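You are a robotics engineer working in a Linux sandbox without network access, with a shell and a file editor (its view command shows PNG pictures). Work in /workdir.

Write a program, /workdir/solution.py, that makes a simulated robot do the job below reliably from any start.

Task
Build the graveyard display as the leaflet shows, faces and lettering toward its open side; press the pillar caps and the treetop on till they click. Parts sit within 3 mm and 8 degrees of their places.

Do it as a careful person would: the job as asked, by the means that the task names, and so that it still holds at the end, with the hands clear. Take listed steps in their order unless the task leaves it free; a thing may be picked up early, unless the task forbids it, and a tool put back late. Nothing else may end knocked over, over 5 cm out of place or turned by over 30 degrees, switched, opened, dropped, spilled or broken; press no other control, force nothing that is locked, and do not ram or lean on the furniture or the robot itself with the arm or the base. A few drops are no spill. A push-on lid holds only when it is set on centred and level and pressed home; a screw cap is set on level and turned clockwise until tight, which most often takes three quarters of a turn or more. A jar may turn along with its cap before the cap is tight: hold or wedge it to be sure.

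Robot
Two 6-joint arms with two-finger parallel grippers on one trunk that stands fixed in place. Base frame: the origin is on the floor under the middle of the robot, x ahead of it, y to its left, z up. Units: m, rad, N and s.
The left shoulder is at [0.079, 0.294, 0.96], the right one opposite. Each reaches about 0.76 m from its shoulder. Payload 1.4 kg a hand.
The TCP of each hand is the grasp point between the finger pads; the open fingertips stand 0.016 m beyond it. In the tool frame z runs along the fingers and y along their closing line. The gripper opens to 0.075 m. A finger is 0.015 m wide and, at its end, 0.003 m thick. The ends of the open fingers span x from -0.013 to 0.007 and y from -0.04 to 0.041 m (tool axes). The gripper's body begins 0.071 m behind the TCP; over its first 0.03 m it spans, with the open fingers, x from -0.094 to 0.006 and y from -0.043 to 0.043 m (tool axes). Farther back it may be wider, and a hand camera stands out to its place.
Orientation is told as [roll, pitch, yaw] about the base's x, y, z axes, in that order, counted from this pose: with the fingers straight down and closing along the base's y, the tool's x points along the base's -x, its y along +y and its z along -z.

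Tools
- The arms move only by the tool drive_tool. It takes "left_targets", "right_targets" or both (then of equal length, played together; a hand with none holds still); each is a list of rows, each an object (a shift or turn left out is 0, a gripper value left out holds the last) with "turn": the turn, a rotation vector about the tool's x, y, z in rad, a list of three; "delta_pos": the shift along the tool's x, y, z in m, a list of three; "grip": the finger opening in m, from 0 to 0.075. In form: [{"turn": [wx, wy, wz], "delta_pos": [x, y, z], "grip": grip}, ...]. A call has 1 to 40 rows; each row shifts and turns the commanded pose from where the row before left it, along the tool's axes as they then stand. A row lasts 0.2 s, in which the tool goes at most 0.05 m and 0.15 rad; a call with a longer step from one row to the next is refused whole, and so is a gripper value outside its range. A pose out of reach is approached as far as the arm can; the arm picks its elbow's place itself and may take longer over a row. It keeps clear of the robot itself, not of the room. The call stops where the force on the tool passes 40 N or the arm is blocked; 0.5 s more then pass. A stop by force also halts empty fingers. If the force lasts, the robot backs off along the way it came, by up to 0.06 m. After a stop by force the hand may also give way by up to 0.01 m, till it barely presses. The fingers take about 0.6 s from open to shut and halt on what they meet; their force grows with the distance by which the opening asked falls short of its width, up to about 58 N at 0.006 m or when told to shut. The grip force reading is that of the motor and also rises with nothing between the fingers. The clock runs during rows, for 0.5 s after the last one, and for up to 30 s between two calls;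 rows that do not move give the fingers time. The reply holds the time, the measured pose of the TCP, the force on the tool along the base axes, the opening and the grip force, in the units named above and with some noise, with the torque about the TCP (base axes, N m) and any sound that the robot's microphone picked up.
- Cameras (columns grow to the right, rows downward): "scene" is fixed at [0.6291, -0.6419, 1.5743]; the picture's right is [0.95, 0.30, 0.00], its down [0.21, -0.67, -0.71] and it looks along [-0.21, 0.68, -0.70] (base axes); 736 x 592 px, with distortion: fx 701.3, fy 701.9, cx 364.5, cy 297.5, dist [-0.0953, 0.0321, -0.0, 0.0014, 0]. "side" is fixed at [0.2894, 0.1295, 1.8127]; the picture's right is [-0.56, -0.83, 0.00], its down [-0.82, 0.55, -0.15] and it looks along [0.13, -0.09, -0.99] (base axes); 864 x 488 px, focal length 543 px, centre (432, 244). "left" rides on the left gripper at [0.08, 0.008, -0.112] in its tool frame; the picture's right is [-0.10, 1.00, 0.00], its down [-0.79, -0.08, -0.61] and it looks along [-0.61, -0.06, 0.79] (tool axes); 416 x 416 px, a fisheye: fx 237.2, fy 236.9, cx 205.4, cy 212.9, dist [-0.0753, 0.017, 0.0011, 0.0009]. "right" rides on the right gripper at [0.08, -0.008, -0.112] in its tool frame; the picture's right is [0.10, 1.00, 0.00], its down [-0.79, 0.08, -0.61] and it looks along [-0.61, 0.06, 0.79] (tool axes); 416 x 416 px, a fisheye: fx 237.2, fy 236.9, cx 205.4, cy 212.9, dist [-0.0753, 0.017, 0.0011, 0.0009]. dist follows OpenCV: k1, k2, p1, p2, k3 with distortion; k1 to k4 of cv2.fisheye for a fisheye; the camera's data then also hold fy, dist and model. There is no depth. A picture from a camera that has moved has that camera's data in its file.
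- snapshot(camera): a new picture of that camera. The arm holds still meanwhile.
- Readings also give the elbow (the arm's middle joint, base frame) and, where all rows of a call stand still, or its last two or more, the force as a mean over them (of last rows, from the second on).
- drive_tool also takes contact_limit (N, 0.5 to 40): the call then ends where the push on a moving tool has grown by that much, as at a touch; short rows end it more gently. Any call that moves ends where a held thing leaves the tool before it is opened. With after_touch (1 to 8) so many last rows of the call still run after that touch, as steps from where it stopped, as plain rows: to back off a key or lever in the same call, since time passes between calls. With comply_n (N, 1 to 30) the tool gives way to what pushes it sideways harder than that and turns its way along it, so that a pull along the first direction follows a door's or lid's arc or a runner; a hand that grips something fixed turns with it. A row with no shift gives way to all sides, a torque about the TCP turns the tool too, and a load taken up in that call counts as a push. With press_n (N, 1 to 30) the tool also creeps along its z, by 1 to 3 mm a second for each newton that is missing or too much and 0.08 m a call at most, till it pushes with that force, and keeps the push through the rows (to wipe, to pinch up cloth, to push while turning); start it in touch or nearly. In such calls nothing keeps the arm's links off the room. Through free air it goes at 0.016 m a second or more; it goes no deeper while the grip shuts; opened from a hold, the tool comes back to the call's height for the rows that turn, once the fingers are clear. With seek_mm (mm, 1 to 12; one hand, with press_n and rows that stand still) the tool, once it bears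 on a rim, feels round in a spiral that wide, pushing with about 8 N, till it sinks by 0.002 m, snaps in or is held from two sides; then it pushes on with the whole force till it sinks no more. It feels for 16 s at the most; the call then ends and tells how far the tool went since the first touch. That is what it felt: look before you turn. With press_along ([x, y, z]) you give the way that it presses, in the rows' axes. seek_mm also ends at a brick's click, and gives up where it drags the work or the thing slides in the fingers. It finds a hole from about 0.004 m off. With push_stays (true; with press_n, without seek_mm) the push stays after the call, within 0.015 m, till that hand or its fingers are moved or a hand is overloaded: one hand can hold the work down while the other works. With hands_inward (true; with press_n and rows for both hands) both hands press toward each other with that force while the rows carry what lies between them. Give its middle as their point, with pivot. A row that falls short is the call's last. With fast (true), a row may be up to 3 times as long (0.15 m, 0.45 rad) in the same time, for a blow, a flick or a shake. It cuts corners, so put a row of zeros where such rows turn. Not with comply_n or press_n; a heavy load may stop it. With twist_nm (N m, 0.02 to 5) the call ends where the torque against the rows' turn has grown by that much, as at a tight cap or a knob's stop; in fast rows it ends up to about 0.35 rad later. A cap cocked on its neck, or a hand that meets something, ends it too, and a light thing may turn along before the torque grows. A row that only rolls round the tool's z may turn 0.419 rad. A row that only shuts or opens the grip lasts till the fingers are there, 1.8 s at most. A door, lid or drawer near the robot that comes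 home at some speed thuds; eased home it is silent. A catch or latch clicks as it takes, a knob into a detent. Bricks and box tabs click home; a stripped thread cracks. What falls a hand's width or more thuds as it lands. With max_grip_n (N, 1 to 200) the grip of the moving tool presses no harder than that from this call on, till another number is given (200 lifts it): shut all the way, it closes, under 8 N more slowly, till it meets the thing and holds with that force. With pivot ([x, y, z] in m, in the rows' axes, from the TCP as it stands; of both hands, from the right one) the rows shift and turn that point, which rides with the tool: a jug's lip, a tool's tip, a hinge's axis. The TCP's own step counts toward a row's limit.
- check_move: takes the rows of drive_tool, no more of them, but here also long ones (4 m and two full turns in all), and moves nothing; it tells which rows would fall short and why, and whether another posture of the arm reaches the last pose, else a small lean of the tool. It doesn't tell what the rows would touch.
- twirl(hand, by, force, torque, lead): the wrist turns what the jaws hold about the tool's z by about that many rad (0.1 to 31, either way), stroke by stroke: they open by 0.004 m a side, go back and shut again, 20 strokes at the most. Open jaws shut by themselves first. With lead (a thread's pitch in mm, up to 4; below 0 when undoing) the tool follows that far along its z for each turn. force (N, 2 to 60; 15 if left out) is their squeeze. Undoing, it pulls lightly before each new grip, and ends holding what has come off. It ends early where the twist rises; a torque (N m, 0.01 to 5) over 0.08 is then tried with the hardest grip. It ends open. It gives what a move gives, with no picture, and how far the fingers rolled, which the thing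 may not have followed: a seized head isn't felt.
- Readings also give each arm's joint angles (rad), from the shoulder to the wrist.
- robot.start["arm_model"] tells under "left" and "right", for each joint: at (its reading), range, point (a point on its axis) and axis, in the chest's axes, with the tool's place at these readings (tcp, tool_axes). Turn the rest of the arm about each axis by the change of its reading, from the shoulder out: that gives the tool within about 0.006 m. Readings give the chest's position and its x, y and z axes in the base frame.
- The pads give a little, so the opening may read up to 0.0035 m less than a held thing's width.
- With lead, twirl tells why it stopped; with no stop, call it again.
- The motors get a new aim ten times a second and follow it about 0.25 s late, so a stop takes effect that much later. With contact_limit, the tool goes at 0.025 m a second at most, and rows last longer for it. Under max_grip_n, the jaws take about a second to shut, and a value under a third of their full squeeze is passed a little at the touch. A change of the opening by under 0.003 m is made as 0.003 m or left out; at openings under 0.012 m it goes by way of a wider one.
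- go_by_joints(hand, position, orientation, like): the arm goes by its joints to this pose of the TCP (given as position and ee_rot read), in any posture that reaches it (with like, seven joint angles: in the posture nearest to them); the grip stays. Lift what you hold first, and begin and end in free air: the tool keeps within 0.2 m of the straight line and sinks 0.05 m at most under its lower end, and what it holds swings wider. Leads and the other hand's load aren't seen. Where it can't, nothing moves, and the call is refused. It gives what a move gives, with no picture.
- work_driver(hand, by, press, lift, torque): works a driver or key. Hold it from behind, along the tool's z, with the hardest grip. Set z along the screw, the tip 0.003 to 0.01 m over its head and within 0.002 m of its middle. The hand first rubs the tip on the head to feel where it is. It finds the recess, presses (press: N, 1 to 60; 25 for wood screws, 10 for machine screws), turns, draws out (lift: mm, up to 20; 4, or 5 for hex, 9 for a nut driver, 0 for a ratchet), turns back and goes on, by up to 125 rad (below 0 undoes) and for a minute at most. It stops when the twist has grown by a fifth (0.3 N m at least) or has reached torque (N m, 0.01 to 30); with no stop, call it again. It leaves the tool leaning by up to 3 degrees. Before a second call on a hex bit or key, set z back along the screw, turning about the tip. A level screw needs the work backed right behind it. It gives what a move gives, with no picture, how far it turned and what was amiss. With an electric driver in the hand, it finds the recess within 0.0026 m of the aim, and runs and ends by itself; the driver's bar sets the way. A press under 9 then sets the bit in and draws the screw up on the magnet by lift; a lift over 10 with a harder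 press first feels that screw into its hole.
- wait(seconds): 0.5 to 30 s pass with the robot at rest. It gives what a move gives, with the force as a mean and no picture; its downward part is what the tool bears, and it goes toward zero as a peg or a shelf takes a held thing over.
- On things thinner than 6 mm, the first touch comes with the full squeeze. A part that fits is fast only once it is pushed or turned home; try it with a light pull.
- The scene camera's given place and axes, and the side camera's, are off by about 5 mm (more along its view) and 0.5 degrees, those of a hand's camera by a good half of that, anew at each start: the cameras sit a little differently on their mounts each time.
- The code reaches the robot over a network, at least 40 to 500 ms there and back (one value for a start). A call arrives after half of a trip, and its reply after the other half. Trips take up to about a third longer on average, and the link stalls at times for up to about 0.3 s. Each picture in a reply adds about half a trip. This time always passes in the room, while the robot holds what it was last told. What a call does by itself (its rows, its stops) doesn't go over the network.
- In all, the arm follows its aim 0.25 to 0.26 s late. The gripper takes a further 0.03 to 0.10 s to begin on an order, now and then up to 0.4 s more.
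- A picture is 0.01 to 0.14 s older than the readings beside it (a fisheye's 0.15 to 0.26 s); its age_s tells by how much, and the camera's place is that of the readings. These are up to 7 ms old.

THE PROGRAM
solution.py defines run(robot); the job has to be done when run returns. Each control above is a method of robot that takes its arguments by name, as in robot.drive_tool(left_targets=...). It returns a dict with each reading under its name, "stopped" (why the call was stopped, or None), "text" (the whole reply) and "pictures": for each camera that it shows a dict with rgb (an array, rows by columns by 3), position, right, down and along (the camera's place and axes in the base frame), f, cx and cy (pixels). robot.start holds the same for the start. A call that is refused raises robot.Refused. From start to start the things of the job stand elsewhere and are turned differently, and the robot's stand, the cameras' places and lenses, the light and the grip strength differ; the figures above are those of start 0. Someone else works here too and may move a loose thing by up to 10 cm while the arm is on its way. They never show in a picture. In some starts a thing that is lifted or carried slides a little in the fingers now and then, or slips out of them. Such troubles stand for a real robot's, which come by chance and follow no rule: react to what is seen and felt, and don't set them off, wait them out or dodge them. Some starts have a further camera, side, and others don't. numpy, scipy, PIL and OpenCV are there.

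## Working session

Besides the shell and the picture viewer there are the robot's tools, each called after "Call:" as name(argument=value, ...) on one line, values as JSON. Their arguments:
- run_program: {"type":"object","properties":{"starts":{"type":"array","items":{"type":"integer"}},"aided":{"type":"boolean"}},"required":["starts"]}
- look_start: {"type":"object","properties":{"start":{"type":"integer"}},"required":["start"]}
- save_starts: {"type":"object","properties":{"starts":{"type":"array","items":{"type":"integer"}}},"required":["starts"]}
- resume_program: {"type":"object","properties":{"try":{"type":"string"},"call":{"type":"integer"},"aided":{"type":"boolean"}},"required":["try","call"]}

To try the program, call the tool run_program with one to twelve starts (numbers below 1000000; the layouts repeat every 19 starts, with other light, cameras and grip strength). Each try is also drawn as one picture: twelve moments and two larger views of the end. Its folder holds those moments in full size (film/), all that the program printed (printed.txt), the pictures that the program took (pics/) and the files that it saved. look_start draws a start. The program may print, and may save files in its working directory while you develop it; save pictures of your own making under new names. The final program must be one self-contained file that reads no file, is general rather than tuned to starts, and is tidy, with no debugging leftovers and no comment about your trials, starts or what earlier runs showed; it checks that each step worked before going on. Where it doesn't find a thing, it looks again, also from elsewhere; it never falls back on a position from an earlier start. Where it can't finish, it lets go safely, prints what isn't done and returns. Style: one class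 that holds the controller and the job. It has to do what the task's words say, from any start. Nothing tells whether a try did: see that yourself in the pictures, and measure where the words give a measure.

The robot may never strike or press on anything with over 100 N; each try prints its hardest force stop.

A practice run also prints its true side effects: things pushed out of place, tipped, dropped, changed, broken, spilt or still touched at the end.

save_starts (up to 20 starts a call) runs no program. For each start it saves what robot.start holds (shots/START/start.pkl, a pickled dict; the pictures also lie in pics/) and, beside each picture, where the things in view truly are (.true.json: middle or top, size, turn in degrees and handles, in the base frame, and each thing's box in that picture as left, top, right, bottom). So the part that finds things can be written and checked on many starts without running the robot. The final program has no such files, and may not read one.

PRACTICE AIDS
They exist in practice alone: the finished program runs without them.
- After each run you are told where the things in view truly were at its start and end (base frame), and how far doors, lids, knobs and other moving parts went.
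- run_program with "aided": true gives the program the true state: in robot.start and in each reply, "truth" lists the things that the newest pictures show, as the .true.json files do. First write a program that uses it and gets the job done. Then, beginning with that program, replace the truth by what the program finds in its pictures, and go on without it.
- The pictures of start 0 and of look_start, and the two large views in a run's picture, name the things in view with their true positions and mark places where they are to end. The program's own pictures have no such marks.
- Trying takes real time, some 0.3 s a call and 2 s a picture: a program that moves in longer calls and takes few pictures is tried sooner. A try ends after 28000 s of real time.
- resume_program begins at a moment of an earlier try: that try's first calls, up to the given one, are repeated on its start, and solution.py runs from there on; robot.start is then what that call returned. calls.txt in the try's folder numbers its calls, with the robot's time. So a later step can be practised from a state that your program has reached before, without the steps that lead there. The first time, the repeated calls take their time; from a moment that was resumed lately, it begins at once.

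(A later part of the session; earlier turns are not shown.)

```bash
cd /workdir && cat src/e_core.py
```

```text
# ---------------------------------------------------------------- the controller and the job

class Builder:
    """Builds the graveyard display. One filter estimates the arms' flaws and the places of all things."""

    def __init__(self, robot):
        self.robot = robot
        self.covariance = np.zeros((0, 0))
        self.frames = []
        self.seated = {}
        self.reserved = []
        self.mirages = []
        self.balks = []
        self.clicks = self.drags = 0
        self.busy = None
        self.surveyed = self.doubtful = False
        self.audited = set()
        self.chance = np.random.default_rng(0)
        self.arms = [self.add_arm("left", 1), self.add_arm("right", -1)]
        self.things = [self.add_thing(KINDS[name]) for name in ("rack", "stand", "leaflet", "plinth")]
        self.rack, self.stand, self.leaflet, self.plinth = self.things
        self.parts = [self.add_thing(seat.kind) for seat in SEATS]
        self.things += self.parts
        self.read(robot.start)

    # ------------------------------------------------------------ estimation

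    def add_state(self, covariance):
        first = len(self.covariance)
        self.covariance = block_diag(self.covariance, covariance)
        return slice(first, len(self.covariance))

    def add_frame(self, parent, place, spreads):
        frame = Record(slot=self.add_state(np.diag(np.square(spreads))), parent=parent, place=place)
        self.frames.append(frame)
        return frame

    def add_arm(self, name, side):
        start = self.robot.start
        angles = np.array(start[name + "_joint angles"])[JOINT_READINGS]
        arm = Record(slot=self.add_state(np.diag(FLAW_SPREADS ** 2)), name=name, side=side, flaws=FLAW_MEANS.copy(),
                     angles=angles, way=np.zeros(6), bias=np.zeros(3), held=None, pinch=None, parked=False,
                     lags=LAG_MEANS.copy(), doubt=np.diag(np.r_[np.zeros(6), LAG_SPREADS] ** 2), surprise=0,
                     lens=make_lens(start["pictures"][name]), table=None)
        self.rebase(arm, angles, 3)
        arm.root = self.add_frame(None, nudged(arm_root(side), np.array([0, 0, 0, 0, -0.011, 0])),
                                  [1 * MM, 1 * MM, 3 * MM, 0.007, 0.007, 0.001])
        arm.camera = self.add_frame(arm, CAMERA_MOUNTS[side], [3.5 * MM, 3.5 * MM, 4.5 * MM, 0.005, 0.005, 0.005])
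        return arm

    def add_thing(self, kind):
        thing = self.add_frame(None, np.eye(4), np.zeros(6))
        thing.kind, thing.shape, thing.lost = kind, kind.shape, True
        thing.sized = thing.faced = thing.fast = False
        thing.failures, thing.setbacks, thing.searches, thing.signs = 0, 0, 0, np.zeros(len(FACE_SPINS))
        return thing

    def locate(self, frame):
        """The pose of a frame (of an arm: its tool) in the room, and how it depends on the filter's state."""
        if frame is None:
            return np.eye(4), np.zeros((6, len(self.covariance)))
        if hasattr(frame, "angles"):
            table = flaw_table(frame.side, frame.angles, frame.way)
            joints = arm_frames(frame.side, frame.angles + table @ frame.flaws)
            parent, local, own = frame.root, joints[6], arm_jacobian(frame.side, joints) @ table
        else:
            parent, local, own = frame.parent, frame.place, np.eye(6)
        base, jacobian = self.locate(parent)
        place = base @ local
        jacobian = lever(place[:3, 3] - base[:3, 3]) @ jacobian
        jacobian[:, frame.slot] = both(base[:3, :3]) @ own
        return place, jacobian

    def where(self, frame):
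        return self.locate(frame)[0]

    def relate(self, origin, frame):
        """Like locate, but as seen from another frame."""
        base, base_jacobian = self.locate(origin)
        place, jacobian = self.locate(frame)
        return (inverse(base) @ place,
                both(base[:3, :3].T) @ (jacobian - lever(place[:3, 3] - base[:3, 3]) @ base_jacobian))

    def attach(self, thing, parent):
        thing.place, jacobian = self.relate(parent, thing)
        thing.parent = parent
        self.covariance[thing.slot] = jacobian @ self.covariance
        self.covariance[:, thing.slot] = self.covariance @ jacobian.T

    def loosen(self, thing, spreads, about=None):
        """Allow that a thing has moved by so much (mm and degrees), turning about a point in its parent's frame."""
        back = lever(np.zeros(3) if about is None else thing.place[:3, 3] - about)
        spreads = np.multiply(spreads, UNITS) * (RACK_PLAY if thing.parent is self.rack else 1)
        self.covariance[thing.slot, thing.slot] += back @ np.diag(spreads ** 2) @ back.T

    def reset(self, thing, parent, place, spreads, about=None):
        thing.parent, thing.place, thing.lost = parent, place, False
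        self.covariance[thing.slot] = self.covariance[:, thing.slot] = 0
        self.loosen(thing, spreads, about)

    def fuse(self, sightings):
        """Take in sightings: each gives evidence on the pose of a frame as seen from its origin."""
        information = block_diag(*[s.information for s in sightings])
        total = np.zeros(len(self.covariance))
        for _ in range(3):
            relations = [self.relate(s.origin, s.frame) for s in sightings]
            jacobian = np.vstack([r[1] for r in relations])
            pull = np.concatenate([s.pull + s.information @ difference(s.place, r[0])
                                   for s, r in zip(sightings, relations)])
            shared = self.covariance @ jacobian.T
            gain = shared @ np.linalg.inv(np.eye(len(pull)) + information @ jacobian @ shared)
            step = gain @ (pull + information @ jacobian @ total) - total
            total += step
            for arm in self.arms:
                arm.flaws += step[arm.slot]
            for frame in self.frames:
                frame.place = nudged(frame.place, step[frame.slot])
            if np.abs(step).max() < 0.003:
                break
        self.covariance -= gain @ information @ shared.T
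        self.covariance = (self.covariance + self.covariance.T) / 2

    # ------------------------------------------------------------ readings and motion

    def read(self, reply):
        self.clicks += "snap" in reply.get("text", "")
        for arm in self.arms:
            name = arm.name + "_"
            angles = np.array(reply[name + "joint angles"])[JOINT_READINGS]
            arm.position = np.array(reply[name + "position"]) - arm_root(arm.side)[:3, 3]
            frames = arm_frames(arm.side, angles)
            slope = arm_jacobian(arm.side, frames)[:3]
            angles = angles + slope.T @ np.linalg.solve(slope @ slope.T + 0.01 * np.eye(3),
                                                        arm.position - arm.bias - frames[6, :3, 3])
            change = angles - arm.angles
            if np.abs(change).max() > 0.003 or norm(slope @ change) > 0.4 * MM:
                arm.way = np.clip(arm.way + change / JOINT_PLAY * (np.abs(change) > 0.001), -1, 1)
                arm.angles = angles
                self.wander(arm, np.exp(-norm(change) / 0.6))
            arm.gap = reply[name + "finger_gap"]
            arm.squeeze = reply[name + "grip_force"]
            arm.force = np.array(reply.get(name + "mean force") or reply[name + "ft_force"])

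    def wander(self, arm, kept):
        own = slice(arm.slot.start, arm.slot.start + 6)
        arm.flaws[:6] *= kept
        self.covariance[own] *= kept
        self.covariance[:, own] *= kept
        self.covariance[own, own] += np.diag((1 - kept * kept) * FLAW_SPREADS[:6] ** 2)

    def readings_for(self, arm, tool):
        """The joint readings at which the tool truly has this pose, coming from where it is."""
        q = solve_arm(arm.side, inverse(arm.root.place) @ tool)[0]
        way = np.clip(arm.way + (q - self.posture(arm)) / 0.002, -1, 1)
        return q - flaw_table(arm.side, q - arm.flaws[6:12], way) @ arm.flaws

    @staticmethod
    def rebase(arm, command, doubt):
        """Take it that the robot holds this command, give or take so many times its usual noise."""
        arm.command, arm.aim = command, arm_frames(arm.side, command)[6]
        back = lever(-arm.aim[:3, 3])
        arm.doubt[:6] = arm.doubt[:, :6] = 0
        arm.doubt[:6, :6] = doubt ** 2 * back @ AIM_NOISE @ back.T

    def send(self, arm, commands, grip=None, **options):
        """Drive through commanded joint angles, one row each, setting the fingers halfway. Rows count to four decimals only."""
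        rows, aim = [], arm.aim
        for q in commands:
            step = inverse(aim) @ arm_frames(arm.side, q)[6]
            shift, spin = step[:3, 3].round(4), turn_vector(step[:3, :3]).round(4)
            rows.append({"delta_pos": shift.tolist(), "turn": spin.tolist()})
            aim = aim @ pose(shift, turn(spin))
        if grip is not None:
            rows[len(rows) // 2]["grip"] = float(grip)
        reply = self.robot.drive_tool(**{arm.name + "_targets": rows}, **options)
        arm.command, arm.aim = commands[-1], aim
        self.read(reply)
        self.note("reply", reply)
        reply["cut short"] = bool(reply["stopped"]) or "out of reach" in reply["text"]
        if reply["cut short"]:
            self.rebase(arm, arm.angles + arm.way * JOINT_LAG * (not reply["stopped"]), 12)
        if arm.held and "left the tool" in reply["text"]:
            self.read(self.robot.wait(seconds=1))
            if arm.gap < 1.2 * MM:
                self.drop(arm)
        return reply

    def drop(self, arm):
        thing, arm.held = arm.held, None
        self.attach(thing, None)
        self.lose(thing)
        raise RuntimeError(f"the {thing.kind.name} has slipped out of the fingers")

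    def follow(self, arm, path, rest=0, free=True, **options):
        """Move along joint readings, one row each, leading each joint by its friction."""
        commands, way, reached = [], np.zeros(6), [arm.angles]
        for i, q in enumerate(path):
            ahead = path[min(i + 2, len(path) - 1)] - reached[-1]
            way = np.where(np.abs(ahead) > 0.0015, np.sign(ahead), way)
            reached.append(np.where(way * (q - reached[-1]) > 0, q, reached[-1]))
            commands.append(q + lag_table(arm.side, q, way) @ arm.lags)
        commands = self.paced(arm, commands) + commands[-1:] * rest
        for first in range(0, len(commands), 40):
            if self.send(arm, commands[first:first + 40], **options)["cut short"]:
                return
        if free and len(path) + rest > 3:
            self.learn_lags(arm, way, way * (reached[-1] - reached[-8:][0]) > 0.004)

    def learn_lags(self, arm, way, sliding):
        """From where a free move ends, correct the joints' lags and the pose that the robot is taken to aim at."""
        frames = arm_frames(arm.side, arm.angles)
        slope, table = arm_jacobian(arm.side, frames), lag_table(arm.side, arm.angles, way)
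        effect = np.hstack([-lever(frames[6, :3, 3]), slope @ table])
        error = difference(arm.aim, frames[6]) - slope @ table @ arm.lags
        noise = slope @ np.diag((np.where(sliding, 0.15, 0.7) * JOINT_LAG + 0.001) ** 2) @ slope.T + AIM_NOISE
        surprise = error @ np.linalg.solve(effect @ arm.doubt @ effect.T + noise, error)
        if min(surprise, arm.surprise) > 20:
            self.rebase(arm, arm.command, 12)
        spread = effect @ arm.doubt @ effect.T + noise
        gain = arm.doubt @ effect.T @ np.linalg.inv(spread) * min(1.0, 12 / (error @ np.linalg.solve(spread, error)))
        step = gain @ error
        self.note("lag", error, surprise, arm)
        arm.aim, arm.lags = pose(step[:3], turn(step[3:6])) @ arm.aim, arm.lags + step[6:]
        arm.command, arm.surprise = solve_arm(arm.side, arm.aim)[0], surprise
        arm.doubt -= gain @ effect @ arm.doubt
        arm.doubt[:6, :6] += 0.002 * AIM_NOISE

    @staticmethod
    def paced(arm, commands):
        """The commands, with others put in where a step is too long for a row."""
        out = [arm.command]
        for q in commands:
            start = out[-1]
            for count in range(1, 99):
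                between = np.linspace(start, q, count + 1)
                poses = [arm_frames(arm.side, b)[6] for b in between]
                steps = np.array([difference(a, b) for a, b in zip(poses, poses[1:])])
                if np.linalg.norm(steps[:, :3], axis=1).max() < 0.045 and np.linalg.norm(steps[:, 3:], axis=1).max() < 0.14:
                    break
            out += list(between[1:])
        return out[1:]

    def glide(self, arm, tool, rows=4, rest=0, **options):
        """Move the tool to a pose in a straight line, easing in."""
        start = self.where(arm)
        step = difference(tool, start)
        shares = np.sin(np.linspace(0, np.pi / 2, rows + 1)[1:])
        self.follow(arm, [self.readings_for(arm, nudged(start, k * step)) for k in shares], rest, **options)

    def land(self, arm, tool, point, lift, rest=1):
        """Come down on a pose from a little off it, turning about a point on the way.

        Every joint then moves enough, to the very end, for its friction to act alike each time."""
        goal = solve_arm(arm.side, inverse(arm.root.place) @ tool)[0]
        axes = joint_axes(arm.side, arm.root.place @ arm_frames(arm.side, goal))[3:]
        ways = np.array([[shifted(turned_about(tool, point, share * 1.8 * DEG * np.dot(signs, axes)), share * lift)
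                          for signs in product((-1, 1), repeat=3)] for share in (1, 1 / 3)])
        postures, strain = self.strain(arm, ways)
        late = 3 * (postures[1] - goal)
        moving = np.minimum(np.minimum(np.abs(late), (postures[0] - goal) * np.sign(late)) / JOINT_LAG, 3)
        if self.where(arm)[2, 3] < tool[2, 3] + 3 * MM:
            self.glide(arm, shifted(self.where(arm), 0.7 * lift), 2, free=False)
        self.glide(arm, ways[0, np.argmax(moving.min(1) + moving[:, 1:4].min(1) - 0.3 * np.minimum(strain[0], 50))], 3, free=False)
        self.glide(arm, tool, 8, rest, free=False)

    def press(self, arm, angles, force, point):
        """Command what makes the joints' springs push with this force at a point of the tool."""
        frames = arm.root.place @ arm_frames(arm.side, self.posture(arm))
        torques = (lever(point - frames[6, :3, 3]) @ arm_jacobian(arm.side, frames))[:3].T @ force
        goal = angles + torques / JOINT_STIFFNESS
        return self.send(arm, self.paced(arm, np.linspace(arm.command, goal, 4)[1:]) + [goal] * 2)

    def set_grip(self, arm, gap, **options):
        return self.send(arm, [arm.command], grip=gap, **options)

    # ------------------------------------------------------------ seeing

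    def snapshot(self, arm):
        picture = self.robot.snapshot(camera=arm.name)["pictures"][arm.name]
        tool = inverse(arm_root(arm.side)) @ given_pose(picture) @ inverse(CAMERA_MOUNTS[arm.side])
        arm.angles, arm.bias = solve_arm(arm.side, tool)[0], arm.position - tool[:3, 3]
        view = self.blank_view(arm, self.where(arm.camera), arm.gap - 0.5 * MM * bool(arm.held))
        view.image = picture["rgb"].astype(np.float32)
        if arm.table is None:
            arm.table = table_tone(view.image, view.usable)
        view.table, view.traits = arm.table, traits_of(view.image, arm.table)
        view.bare = likeness(view.traits, 0).astype(np.float32)
        return view

    @staticmethod
    def blank_view(arm, camera, gap):
        lens, tool = arm.lens, inverse(arm.camera.place)
        palm = draw(lens, [Record(shape=PALM, place=tool)], (0, 0, lens.width, lens.height), False)[1][0]
        return Record(arm=arm, lens=lens, pose=camera, hand=Record(shape=hand_shape(arm.side, gap), place=tool, prior=None),
                      usable=lens.usable & (cv2.dilate((palm > 0).astype(np.uint8), np.ones((15, 15))) == 0))

    def scene(self, view, without=()):
        """The hand and all known bodies, in the camera's frame."""
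        bodies = [(thing.shape, self.where(thing)) for thing in self.things if not thing.lost and thing not in without]
        bodies += [(BEAM, np.eye(4))] + ([(OPEN_TABLE, np.eye(4))] if self.rack.lost else [(BENCH, self.where(self.rack))])
        return [view.hand] + [Record(shape=shape, place=inverse(view.pose) @ place) for shape, place in bodies]

    def study_hand(self, view):
        """Find how the camera sits on the hand from the fingers in its picture."""
        arm, place = view.arm, view.hand.place
        hand = Record(shape=view.hand.shape, place=place, prior=(place, np.diag(np.array([0.004] * 3 + [0.005] * 3) ** -2)),
                      roughness=lambda _: np.diag(np.array([0.5 * MM] * 3 + [0.003] * 3) ** 2))
        match(view, [hand], (40, 150, 390, 370), [5, 5, 4, 3, 2, 2, 1, 1, 0, 0, 0])
        self.fuse([sighting(arm.camera, arm, **vars(hand.evidence))])
        view.hand.place = inverse(arm.camera.place)

    def fit(self, view, thing):
        """Fit one thing's model to a view, starting from what the filter expects."""
        arm, lens = view.arm, view.lens
        expected, spread = self.foresee(arm.camera, thing)
        values, vectors = np.linalg.eigh(spread)
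        steps, place = (vectors * np.sqrt(values)).T, expected
        doubt = max(np.abs(to_pixels(lens, apply(nudged(place, step), thing.shape.frame))
                           - to_pixels(lens, apply(place, thing.shape.frame))).mean() for step in steps)
        if doubt > 3.5 and not (thing is arm.held and thing.kind.name == "fence"):
            steps = steps @ (both(view.pose[:3, :3]) @ lever(place[:3, :3] @ thing.shape.middle)).T
            place = inverse(view.pose) @ climb([view], thing.kind.dots, (view.pose @ place)[None], steps, self.chance, 90)[0]
            doubt = 2 + 0.05 * doubt
        box = pixel_box(lens, apply(place, thing.shape.frame), 8 + 4 * doubt)
        if box is None:
            return None
        riders = [other for other in self.things if other.parent is thing and not other.lost]
        body = Record(shape=model(thing.shape.solids + [part for other in riders for part in moved(other.shape.solids, other.place)]),
                      place=place, prior=(expected, np.linalg.inv(2 * spread)), roughness=lambda place: model_spread(thing, place))
        copy = match(view, [body] + self.backdrop(view, box, [thing] + riders), box,
                     [level for level in (6, 4, 4, 3, 2, 2, 1.5) if level < 2.5 * doubt] + [1, 0.5, 0, 0])
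        mine = (copy.spread.get(1, 0) > 0.3) & view.usable[box[1]:box[3], box[0]:box[2]]
        if mine.sum() < 30:
            return None
        found = sighting(arm.camera, thing, **vars(body.evidence))
        gain, covered, _ = support([view], thing.kind.dots, (view.pose @ body.place)[None])[:, 0]
        found.copy, found.backing = copy, 1.0 if thing is arm.held else gain / (covered + 1)
        found.misfit = float(np.mean(np.log1p(copy.misfit[mine] / 6)))
        found.surprise = self.surprise(found)
        return found

    def contest(self, view, thing, priors, levels):
        """Fit a thing to a view from each of several priors. Gives the bodies, with misfits that can be compared."""
        bodies = [Record(shape=thing.shape, place=prior[0], prior=prior, roughness=lambda place: model_spread(thing, place))
                  for prior in priors]
        box = pixel_box(view.lens, np.vstack([apply(body.place, thing.shape.frame) for body in bodies]), 6)
        backdrop, usable = self.backdrop(view, box, [thing]), view.usable[box[1]:box[3], box[0]:box[2]]
        for body in bodies:
            body.misfit = np.log1p(match(view, [body] + backdrop, box, levels).misfit[usable] / 6).sum()
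        return bodies

    def backdrop(self, view, box, without):
        """The hand, and as one body all other known things that reach into a box of the view."""
        solids = []
        for thing in self.things:
            if thing not in without and not thing.lost:
                seen = inverse(view.pose) @ self.where(thing)
                if pixel_box(view.lens, apply(seen, thing.shape.frame), 0, box):
                    solids += moved(thing.shape.solids, seen)
        return [view.hand] + ([Record(shape=model(solids), place=np.eye(4), prior=None)] if solids else [])

    def foresee(self, camera, thing):
        """The pose in which a camera should see a thing, and its spread."""
        expected, jacobian = self.relate(camera, thing)
        return expected, jacobian @ self.covariance @ jacobian.T + np.diag(np.array([0.3 * MM] * 3 + [0.003] * 3) ** 2)

    def surprise(self, found):
        """By how many spreads a sighting is off what the filter expects."""
        expected, spread = self.foresee(found.origin, found.frame)
        step = difference(found.place, expected)
        return float(np.sqrt(step @ np.linalg.solve(spread, step)))

    def unsettle(self, arm, found):
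        """Put what is surprising in a sighting down to a passing flaw of the arm, so that it leaves no lasting mark."""
        wandering = arm.slot.start + np.arange(6)
        for times in (1, 2, 4, 8, 16, 32):
            if self.surprise(found) > 4.5:
                self.covariance[wandering, wandering] += (times * FLAW_SPREADS[:6]) ** 2

    def track(self, view, thing, slack, about=None):
        """Update a thing's pose from a view, allowing for a move by the slack if need be. Tells whether it is there."""
        view.pose = self.where(view.arm.camera)
        expect(view, self.scene(view, [thing] if thing in self.parts and thing.parent is None else self.parts + [thing]))
        found, known = self.fit(view, thing), self.covariance.copy()
        amiss = found and (found.misfit > 0.8 or found.surprise > 4.5 or found.backing < -0.1)
        if amiss or found and thing in self.parts and found.backing < 0.25 * thing.kind.vivid:
            first = found
            self.loosen(thing, slack, about)
            found = self.fit(view, thing)
            if not amiss and not (found and found.backing > first.backing + 0.15):
                found, self.covariance = first, known.copy()
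        if found and found.surprise > 5.5 and np.any(slack):
            self.loosen(thing, np.multiply(slack, found.surprise / 2), about)
            found = self.fit(view, thing)
        self.note("track", view, thing, found)
        riders = sum(other.parent is thing for other in self.parts)
        if not found or found.backing < -0.1 or found.misfit > (0.9 if found.surprise < 5.5 else 0.3 + 0.01 * riders):
            self.covariance = known
            return False
        self.unsettle(view.arm, found)
        self.fuse([found])
        view.pose = self.where(view.arm.camera)
        return True

    def in_sight(self, view, thing):
        """How many pixels of a thing the view should show, as last expected."""
        return 0 if thing.lost else support([view], thing.kind.dots, self.where(thing)[None])[1, 0]

    def in_plain_sight(self, view, thing):
        """Whether the view should show a fair part of a thing, not hidden by other parts."""
        expect(view, self.scene(view, [thing]))
        shown = self.in_sight(view, thing)
        expect(view, self.scene(view, self.parts))
        return shown > max(150, 0.6 * self.in_sight(view, thing))

    def screened(self, view, thing, share=0.4):
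        """Whether other things leave less than a share of what the hand leaves to be seen of a thing."""
        expect(view, [view.hand])
        unhindered = self.in_sight(view, thing)
        expect(view, self.scene(view, [thing]))
        return self.in_sight(view, thing) < share * unhindered

    def notice_gaps(self, view):
        """Count loose parts as lost, and the display as in doubt, if the view shows the bare ground in their places."""
        expect(view, self.scene(view, self.parts))
        for thing in self.parts:
            if not thing.lost and not thing.fast and thing.parent not in self.arms:
                gain, covered, _ = support([view], thing.kind.dots, self.where(thing)[None])[:, 0]
                if gain < -0.62 * covered - 15 and self.in_plain_sight(view, thing):
                    self.note("gap", thing, gain, covered)
                    if thing in self.seated.values():
                        self.doubtful = True
                    else:
                        self.lose(thing)

    def lose(self, thing):
        thing.lost, thing.faced, thing.fast, thing.searches, thing.signs = True, False, False, 0, np.zeros(len(FACE_SPINS))
        self.unseat(thing)

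    def unseat(self, thing):
        self.seated = {name: other for name, other in self.seated.items() if other is not thing}

    def note(self, *what):
        pass
```

```bash
cd /workdir && cat src/b_things.py; cat tmp/main.py; cat tools/mk.sh
```

```text
PEGS = np.array([(-38, -2), (-36, -42), (6, -46), (42, -6)])


def plinth_shape():
    pockets = [block(i * 68, j * 68, 18.8, 18.8, 4, 18) for i in (-1, 1) for j in (-1, 1)]
    pockets += [block(4, 38, 31, 10.8, 4, 18), block(42, 38, 13, 8.8, 4, 18), block(4, 4, 25.2, 33.2, 4, 18),
                lathe([(8.5, 4), (8.5, 18)], -36, 36)]
    return model([solid(block(0, 0, 168, 168, 0, 16), "grass", [solid(pocket, "bare") for pocket in pockets]),
                  solid(block(0, -74, 84.3, 13.3, 15, 16.3), "label"), solid(block(0, -74, 77, 5.5, 15, 16.35), "text")]
                 + [solid(lathe([(2.7, 15), (2.7, 25.2), (2, 27)], x, y, 12), "peg") for x, y in PEGS])


def pillar_shape():
    grooves = [solid(block(s * 10.1, 0, 10, 5.2, 11.8, 70), "groove") for s in (-1, 1)]
    grooves += [solid(block(0, s * 10.1, 5.2, 10, 11.8, 70), "groove") for s in (-1, 1)]
    return model([solid(block(0, 0, 18, 18, 0, 10.6), "stone"),
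                  solid(block(0, 0, 17.7, 17.7, 9.6, 57.2), "stone", grooves),
                  solid(lathe([(4.3, 56), (4.3, 61.3), (1.9, 64.3)], sides=10), "stone")])


def cap_shape():
    return model([solid(lathe([(11.5, 0), (11.7, 5), (11.3, 7.4), (3, 8.8)], sides=16), "stone",
                        [solid(lathe([(4.2, -3), (4.2, 7)], sides=10), "groove")]),
                  solid(egg((0, 0, 16), (6.65, 6.65, 6.5)), "stone")])


def headstone_shape():
    outline = [(15 * np.cos(a), 39.7 + 14.9 * np.sin(a)) for a in np.linspace(0, np.pi, 9)] + [(15, 0), (-15, 0)]
    return model([solid([(x, y, z) for x, z in outline for y in (-5, 5)], "stone"),
                  solid(block(0, -5, 21, 0.2, 37.3, 44.4), "writing")])


def cross_shape():
    return model([solid(block(0, 0, 12, 8, 0, 57.5), "stone"), solid(block(0, 0, 28, 8, 37, 46), "stone")])


def trunk_shape():
    return model([solid(lathe([(7.6, 0), (7.6, 13.6), (6, 61.4)], sides=14), "bark"),
                  solid(lathe([(2.8, 60), (2.8, 68.3), (0.8, 71)], sides=10), "bark")])


def treetop_shape():
    boughs = [[(-3.7, 1.2, 13.5), (-9.6, 7.8, 28.4), (-9.8, 10.3, 33.9), (-16.3, 12, 47.2)],
              [(5.9, 4.1, 16.9), (11.4, 6.1, 26.4), (15.5, 6.4, 35.1), (20.3, 10.3, 42.7)],
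              [(0.6, -3.9, 15.7), (1.4, -9.7, 23.1), (-1.4, -12.9, 33.5), (0.5, -19.4, 41.5)]]
    twigs = [[(-10.5, 5.4, 25.8), (-17.3, 2.4, 28.9), (-21.9, 1, 35.7)], [(-10, 9, 32.6), (-4.8, 10.2, 38.4), (0.7, 12, 47.8)],
             [(14.8, 5, 31.9), (11.5, 0, 39.9), (11.4, -3.3, 47.8)], [(-1.5, -11.9, 35), (-3.7, -8.6, 39), (-7.1, -5, 48.4)],
             [(0.1, -9.5, 24.7), (8.7, -15.7, 28.7), (12.5, -19, 35.3)]]
    solids = [solid(lathe([(8.2, 0), (8.5, 3.5), (8.4, 12.3), (3.6, 20.6)], sides=14), "bark",
                    [solid(lathe([(3.8, -3), (3.8, 10)], sides=10), "soil")])]
    for lines, radii in ((boughs, (3.2, 2.7, 1.95, 0.95)), (twigs, (1.6, 1.2, 0.55))):
        solids += [solid(limb(line[i], line[i + 1], radii[i], radii[i + 1], 6), "bark")
                   for line in lines for i in range(len(line) - 1)]
    return model(solids)


def mound_shape():
    moss = np.array(lathe([(1, 20.5), (1, 24), (0.71, 26.5)], sides=12)) * (12, 16.1, 1)
    return model([solid(block(0, 0, 23.8, 32, 0, 21.5), "soil"), solid(moss, "moss")])


def pumpkin_shape(paint, radii, height, top):
    profile = zip(radii, np.array([0, 0.13, 0.36, 0.6, 0.85, 1]) * height)
    return model([solid(lathe(profile, sides=14), paint, [solid(lathe([(3.7, -3), (3.7, 12)], sides=10), paint + " pit")]),
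                  solid(lathe([(2.6, height - 2), (1.6, top)], sides=6), "stalk")])


def ghost_shape():
    sheet = solid(lathe([(11.8, 0), (9.7, 27), (8.8, 33), (6.5, 37), (3.5, 39)], sides=16), "white")
    eyes = [solid(egg((s * 3.85, -8.3, 28.9), (1.7, 1.2, 2.2), 6), "ink") for s in (-1, 1)]
    return model([sheet, solid(egg((0, -9.5, 21.9), (1.8, 1.2, 2.5), 6), "ink")] + eyes)


def doll_shape():
    solids = [solid(lathe([(11, 0), (11.5, 3), (10.4, 11), (7.3, 20.5)], sides=14), "dress"),
              solid(egg((0, -0.2, 32.1), (10.5, 10.5, 10.5)), "white"),
              solid(egg((0, 0, 0), (13.3, 12.8, 9.1)) @ rot_x(-0.75).T + (0, 4.5, 35.9), "hair"),
              solid(lathe([(10.5, 21), (9.5, 24)], sides=10), "white"),
              solid(egg((0, -10.6, 32.9), (1.5, 1, 1.3), 6), "hair")]
    for s in (-1, 1):
        solids += [solid(limb((s * 9.6, -1.4, 17.7), (s * 10.5, -7.4, 9.4), 2.3, 2.3, 6), "white"),
                   solid(limb((s * 5.8, -6, 4.2), (s * 7.9, -16, 3.9), 3.1, 3.1, 6), "white"),
                   solid(egg((s * 8, -17, 4.6), (3.1, 2.6, 4.6), 6), "ink"),
                   solid(egg((s * 3.9, -9, 35.3), (1.3, 1, 1.3), 6), "ink")]
    return model(solids)


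def fence_shape():
    solids = [solid(block(s * 59.7, 0, 5.6, 3.6, 0, 44), "iron") for s in (-1, 1)]
    solids += [solid(block(0, 0, 123, 4, low, high), "iron") for low, high in ((4, 8), (30, 33.3))]
    for x in np.arange(-5, 6) * 9.83:
        solids += [solid(block(x, 0, 1.9, 1.9, 4, 39.2), "iron"),
                   solid(block(x, 0, 3.9, 1.9, 39, 39.2) + [(x, 0, 44)], "iron")]
    return model(solids)


def rack_shape():
    slots = [solid(block(0, k * 38.2, 128, 5.6, 4, 30), "bare") for k in (-1, 0, 1)]
    return model([solid(block(0, 0, 142.6, 107.4, 0, 14.6), "wood", slots)])


def stand_shape():
    slots = [block(-51.9, 0, 31.4, 11, 4, 30), block(7.5, 0, 14, 9, 4, 30), lathe([(8.7, 4), (8.7, 30)], 61.8, 0, 14)]
    return model([solid(block(0, 0, 156, 40, 0, 13), "wood", [solid(slot, "bare") for slot in slots])])


def leaflet_shape(x=0.0, y=0.0):
    """A leaning card on its easel, from the middle of its foot."""
    card = [(x + i * 210, y + j + 99 * k, 280 * k) for i in (-1, 1) for j in (0, 3) for k in (0, 1)]
    return model([solid(card, "paper"), solid(block(x, y + 68, 420, 130, 0, 3) + card[1::2], "other")])


def bench_shape():
    """The table, the wall and the other kit, from the middle of the fence rack."""
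    return model([solid(block(500, -2, 1250, 500, -30, 0), "table"), solid(block(500, 455, 2400, 400, -100, 900), "other"),
                  solid(block(533.5, -102.5, 47, 195, 0, 14), "wood"), solid(block(533, -125, 22, 130, 14, 32), "other"),
                  solid(lathe([(4, 14), (4, 95)], 533, -18, 6), "wood"), solid(egg((533, -18, 106), (19, 19, 23), 8), "other"),
                  solid(block(840, -95, 520, 270, 0, 35), "other"), solid(block(840, -40, 400, 110, 0, 90), "other")]
                 + leaflet_shape(740, 110).solids)


def hand_shape(side, gap):
    """The two fingers and their slides, in the tool's frame."""
    def section(z, outer, far, inner):
        return [(x, y, z) for x in (6.3, far) for y in (inner, outer)]

    def slab(x0, x1, y0, y1, z0, z1):
        return [(x, y, z) for x in (x0, x1) for y in (y0, y1) for z in (z0, z1)]

    def finger(points, s):
        return solid([(x, side * s * (gap / MM / 2 + y), z) for x, y, z in points], "hand")

    solids = []
    knuckle = section(-4.3, 5.3, -20.9, 0.6)
    for s, upper in ((1, section(-51.3, 24, -59.5, 3.2) + section(-70.7, 24.5, -75.5, 4.2)),
                     (-1, section(-55.1, 25.8, -62.6, 3.4) + section(-62.7, 25.3, -68.9, 3.8))):
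        solids += [finger(section(15.5, 2.75, -4.8, 0.4) + section(9.3, 4.5, -10.9, 0.5) + knuckle, s),
                   finger(knuckle + upper, s)]
    return model(solids + [finger(slab(7, -12, -34.6, 5, -64.5, -70.7), 1), finger(slab(7, -12, -34.6, -6, -70.7, -78), 1),
                           finger(slab(-80, 0, 4, 24.5, -70.7, -66.7), 1)])


PALM = model([solid(block(-40, 0, 96, 92, -99, -73), "hand"), solid(lathe([(33, -95), (33, -170)], -44, 0, 12), "hand")])


BEAM = model([solid(block(60, 0, 270, 900, 815, 900), "hand"), solid(lathe([(45, 900), (45, 1900)], 10, 0, 8), "hand")])
BENCH = bench_shape()
FURNITURE = model(bench_shape().solids[1:])
OPEN_TABLE = model([solid(block(700, 0, 1000, 2000, 710, 740), "table")])
TABLE = 0.74
ROUND = 24
X, Y, Z = np.eye(3)


def make_kind(name, shape, turns, pinches=(), rests=(), rights=0, bulk=None, rough=0.2, vivid=1.0, face=(), tips=()):
    """turns: in how many yaws it looks the same. pinches: middle, yaw of the closing line (None for any) and width.

    rests: what points up when it lies on the table. rights: from what lean, in degrees, it falls upright.
    rough: by how many mm the model is off. vivid: how well its paints stand out from the table.
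    face: marks that tell its front, as dark spots, plain spots beside them, their normal and their contrast.
    tips: pinches at its very top, for the pads' lower edges when the arm is stretched out level."""
    rests = [np.array(up) / norm(up) for up in (Z, *rests)]
    return Record(name=name, shape=shape, turns=turns, pinches=pinches, rights=rights, bulk=bulk or shape, grasps=None,
                  rough=rough * MM, vivid=vivid, face=face, tips=tips, rests=rests, usual=rests[name == "treetop"],
                  points=skin(bulk or shape, 0.006),
                  dots=dotted(shape, 240 if shape.radius < 0.06 else 900))


def upright_pinches(heights, yaw, width):
    return [((0, 0, z), yaw, width) for z in heights]


KINDS = {kind.name: kind for kind in [
    make_kind("plinth", plinth_shape(), 1, [((*(a + b) / 2, 24), np.arctan2(*(b - a)[::-1]) / DEG, norm(b - a) + 5.4)
                                            for a, b in zip(PEGS, PEGS[1:])], rough=0.08),
    make_kind("rack", rack_shape(), 2), make_kind("stand", stand_shape(), 1), make_kind("leaflet", leaflet_shape(), 1),
    make_kind("yellow pumpkin", pumpkin_shape("yellow", (7.5, 9.8, 11.3, 11.2, 9.2, 5), 18.3, 23.6), ROUND,
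              upright_pinches([8], None, 23), [X, (1, 0, -1)], 20, rough=0.4),
    make_kind("orange pumpkin", pumpkin_shape("orange", (8, 12.3, 14.7, 14.6, 12, 5), 23.5, 28.8), ROUND,
              upright_pinches([11], None, 30), [X, (1, 0, -1)], 20, rough=0.4),
    make_kind("mound", mound_shape(), 2, upright_pinches([10, 19.5], 0, 24) + upright_pinches([10, 19.5], 90, 32),
              [X, Y, -Z], 20, rough=0.3),
    make_kind("cross", cross_shape(), 2, upright_pinches([26, 41, 51], 90, 8) + upright_pinches([26, 53], 0, 12)
              + [((0, y, 41.5), 0, 28) for y in (0, -3, 3)], [Y], tips=[((0, 0, 53.5), 0, 12), ((0, 0, 53.5), 90, 8)]),
    make_kind("headstone", headstone_shape(), 1, upright_pinches([28, 42], 90, 10) + upright_pinches([22], 0, 30)
              + [((0, y, 34), 0, 30) for y in (0, -3, 3)],
              [X, -X, Y, -Y], face=[([(x, -5, z) for x in np.arange(-9, 10, 1.5) for z in (38.5, 41, 43.5)],
                                     [(x, -5, z) for x in np.arange(-8, 9, 2) for z in (21, 24, 47.5)], -Y, 0.16)]),
    make_kind("doll", doll_shape(), 1, upright_pinches([15.5], None, 22), [X, -X, -Y, (0, 1, 0.2)],
              bulk=model([solid(lathe([(11.5, 0), (11.5, 20), (10, 38), (5, 45)], sides=16), "dress"),
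                          solid(block(0, -10, 21, 16, 0, 7), "white")]), rough=0.5, vivid=0.5),
    make_kind("ghost", ghost_shape(), 1, upright_pinches([12, 20], None, 22), [X, -X, Y, -Y], rough=0.4,
              face=[([(x, y, z)], [(0.9 * x, 0.9 * y, z + 4.5), (x, y, z - 4.5), (x - 3.8, y + 1, z), (x + 3.8, y + 1, z)],
                     np.array([x, y, 2]) / norm([x, y, 2]), 0.6)
                    for x, y, z in ((-3.85, -8.9, 28.9), (3.85, -8.9, 28.9), (0, -10.3, 21.9))]),
    make_kind("trunk", trunk_shape(), ROUND, upright_pinches([26, 40, 54], None, 14), [X],
              tips=[((0, 0, 57.5), None, 12.3), ((0, 0, 65.7), None, 5.6)]),
    make_kind("pillar", pillar_shape(), 4, upright_pinches([24, 37, 49], 0, 18), [X],
              tips=[((0, 0, 53.5), 0, 18), ((0, 0, 53.5), 45, 25)]),
    make_kind("fence", fence_shape(), 2, [((x, 0, 39), 90, 4) for x in (0, -30, 30)], [Y],
              bulk=model([solid(block(0, 0, 125, 4, 0, 44), "iron")]), rough=0.12),
    make_kind("cap", cap_shape(), ROUND, upright_pinches([7], None, 23.4), [X, (0.9, 0, -0.42)], 30),
    make_kind("treetop", treetop_shape(), 1, upright_pinches([6], None, 17),
              [(-0.06, -0.99, 0.1), (0.89, 0.44, 0.1), (-0.8, 0.6, 0.1)], rough=0.4)]}


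def make_seat(name, kind, x, y, z, depth, yaw=0, on=(), base="plinth"):
    """A place for a part on a base: how deep the part goes in, and the seats whose parts carry it."""
    return Record(name=name, kind=KINDS[kind], place=pose(np.array([x, y, z]) * MM, rot_z(yaw * DEG)),
                  depth=depth * MM, on=on, base=base, clicks=kind in ("cap", "treetop"))


CORNERS = {"back left": (-68, 68), "back right": (68, 68), "front left": (-68, -68), "front right": (68, -68)}
SEATS = [make_seat(kind, kind, x, y, z, 12 if z == 4 else 11) for kind, x, y, z in (
    ("yellow pumpkin", -36, -42, 16), ("orange pumpkin", 42, -6, 16), ("mound", 4, 4, 4), ("cross", 42, 38, 4),
    ("headstone", 4, 38, 4), ("doll", 6, -46, 16), ("ghost", -38, -2, 16), ("trunk", -36, 36, 4))]
SEATS += [make_seat(corner + " pillar", "pillar", x, y, 4, 12) for corner, (x, y) in CORNERS.items()]
SEATS += [make_seat("back fence", "fence", 0, 68, 16, 45.5, 0, ("back left pillar", "back right pillar")),
          make_seat("left fence", "fence", -68, 0, 16, 45.5, 90, ("front left pillar", "back left pillar")),
          make_seat("right fence", "fence", 68, 0, 16, 45.5, 90, ("front right pillar", "back right pillar"))]
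SEATS += [make_seat(corner + " cap", "cap", x, y, 61.5, 7.2, 0, (corner + " pillar",)) for corner, (x, y) in CORNERS.items()]
SEATS += [make_seat("treetop", "treetop", -36, 36, 65.4, 9.6, 0, ("trunk",))]

SLOTS = [make_seat(f"slot {k + 2}", "fence", 0, k * 38.2, 4, 10.6, base="rack") for k in (-1, 0, 1)]
SLOTS += [make_seat(kind + " slot", kind, x, 0, 4, 9, base="stand") for kind, x in (("headstone", -51.9), ("cross", 7.5), ("trunk", 61.8))]

SEAT_DOUBT = np.array([1, 1, 1.5, 2.5, 2.5, 4])
FENCE_DOUBT = np.array([0.3, 0.3, 3, 0.5, 0.5, 0.3])
RACK_PLAY = np.array([1.5, 0.5, 0, 2, 0, 0.2])
STAND_ON_BENCH = pose((0.3885, 0.003, 0))
LANDMARKS = dotted(model([solid(block(215, -85, 680, 330, -1, 0), "table"), BENCH.solids[2]] + KINDS["rack"].shape.solids
                         + moved(KINDS["stand"].shape.solids, STAND_ON_BENCH)), 2400)
LEAFLET_FOOT = dotted(model([solid([(i * 210, j + 35 * k, 99 * k) for i in (-1, 1) for j in (0, 1) for k in (0, 1)], "paper")]), 1500)


def run(robot):
    import traceback
    s=begin(robot); s.pics=False
    try: s.build()
    except BaseException: print(traceback.format_exc(-3))
    s.say('END t',s.robot.t,'cpu %.0f'%time.process_time(),'real %.0f'%(time.time()-T0),'mem',resource.getrusage(0).ru_maxrss//1000)
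    print('\n'*3000)
#!/bin/bash
cd /workdir; (echo "import os; os.environ['OPENBLAS_NUM_THREADS']='1'"; cat src/[a-y]_*.py tools/dev.py $1) > /workdir/solution.py; python -m pyflakes solution.py 2>/dev/null | grep -i undefined; python -c "import ast;ast.parse(open('/workdir/solution.py').read())"
```

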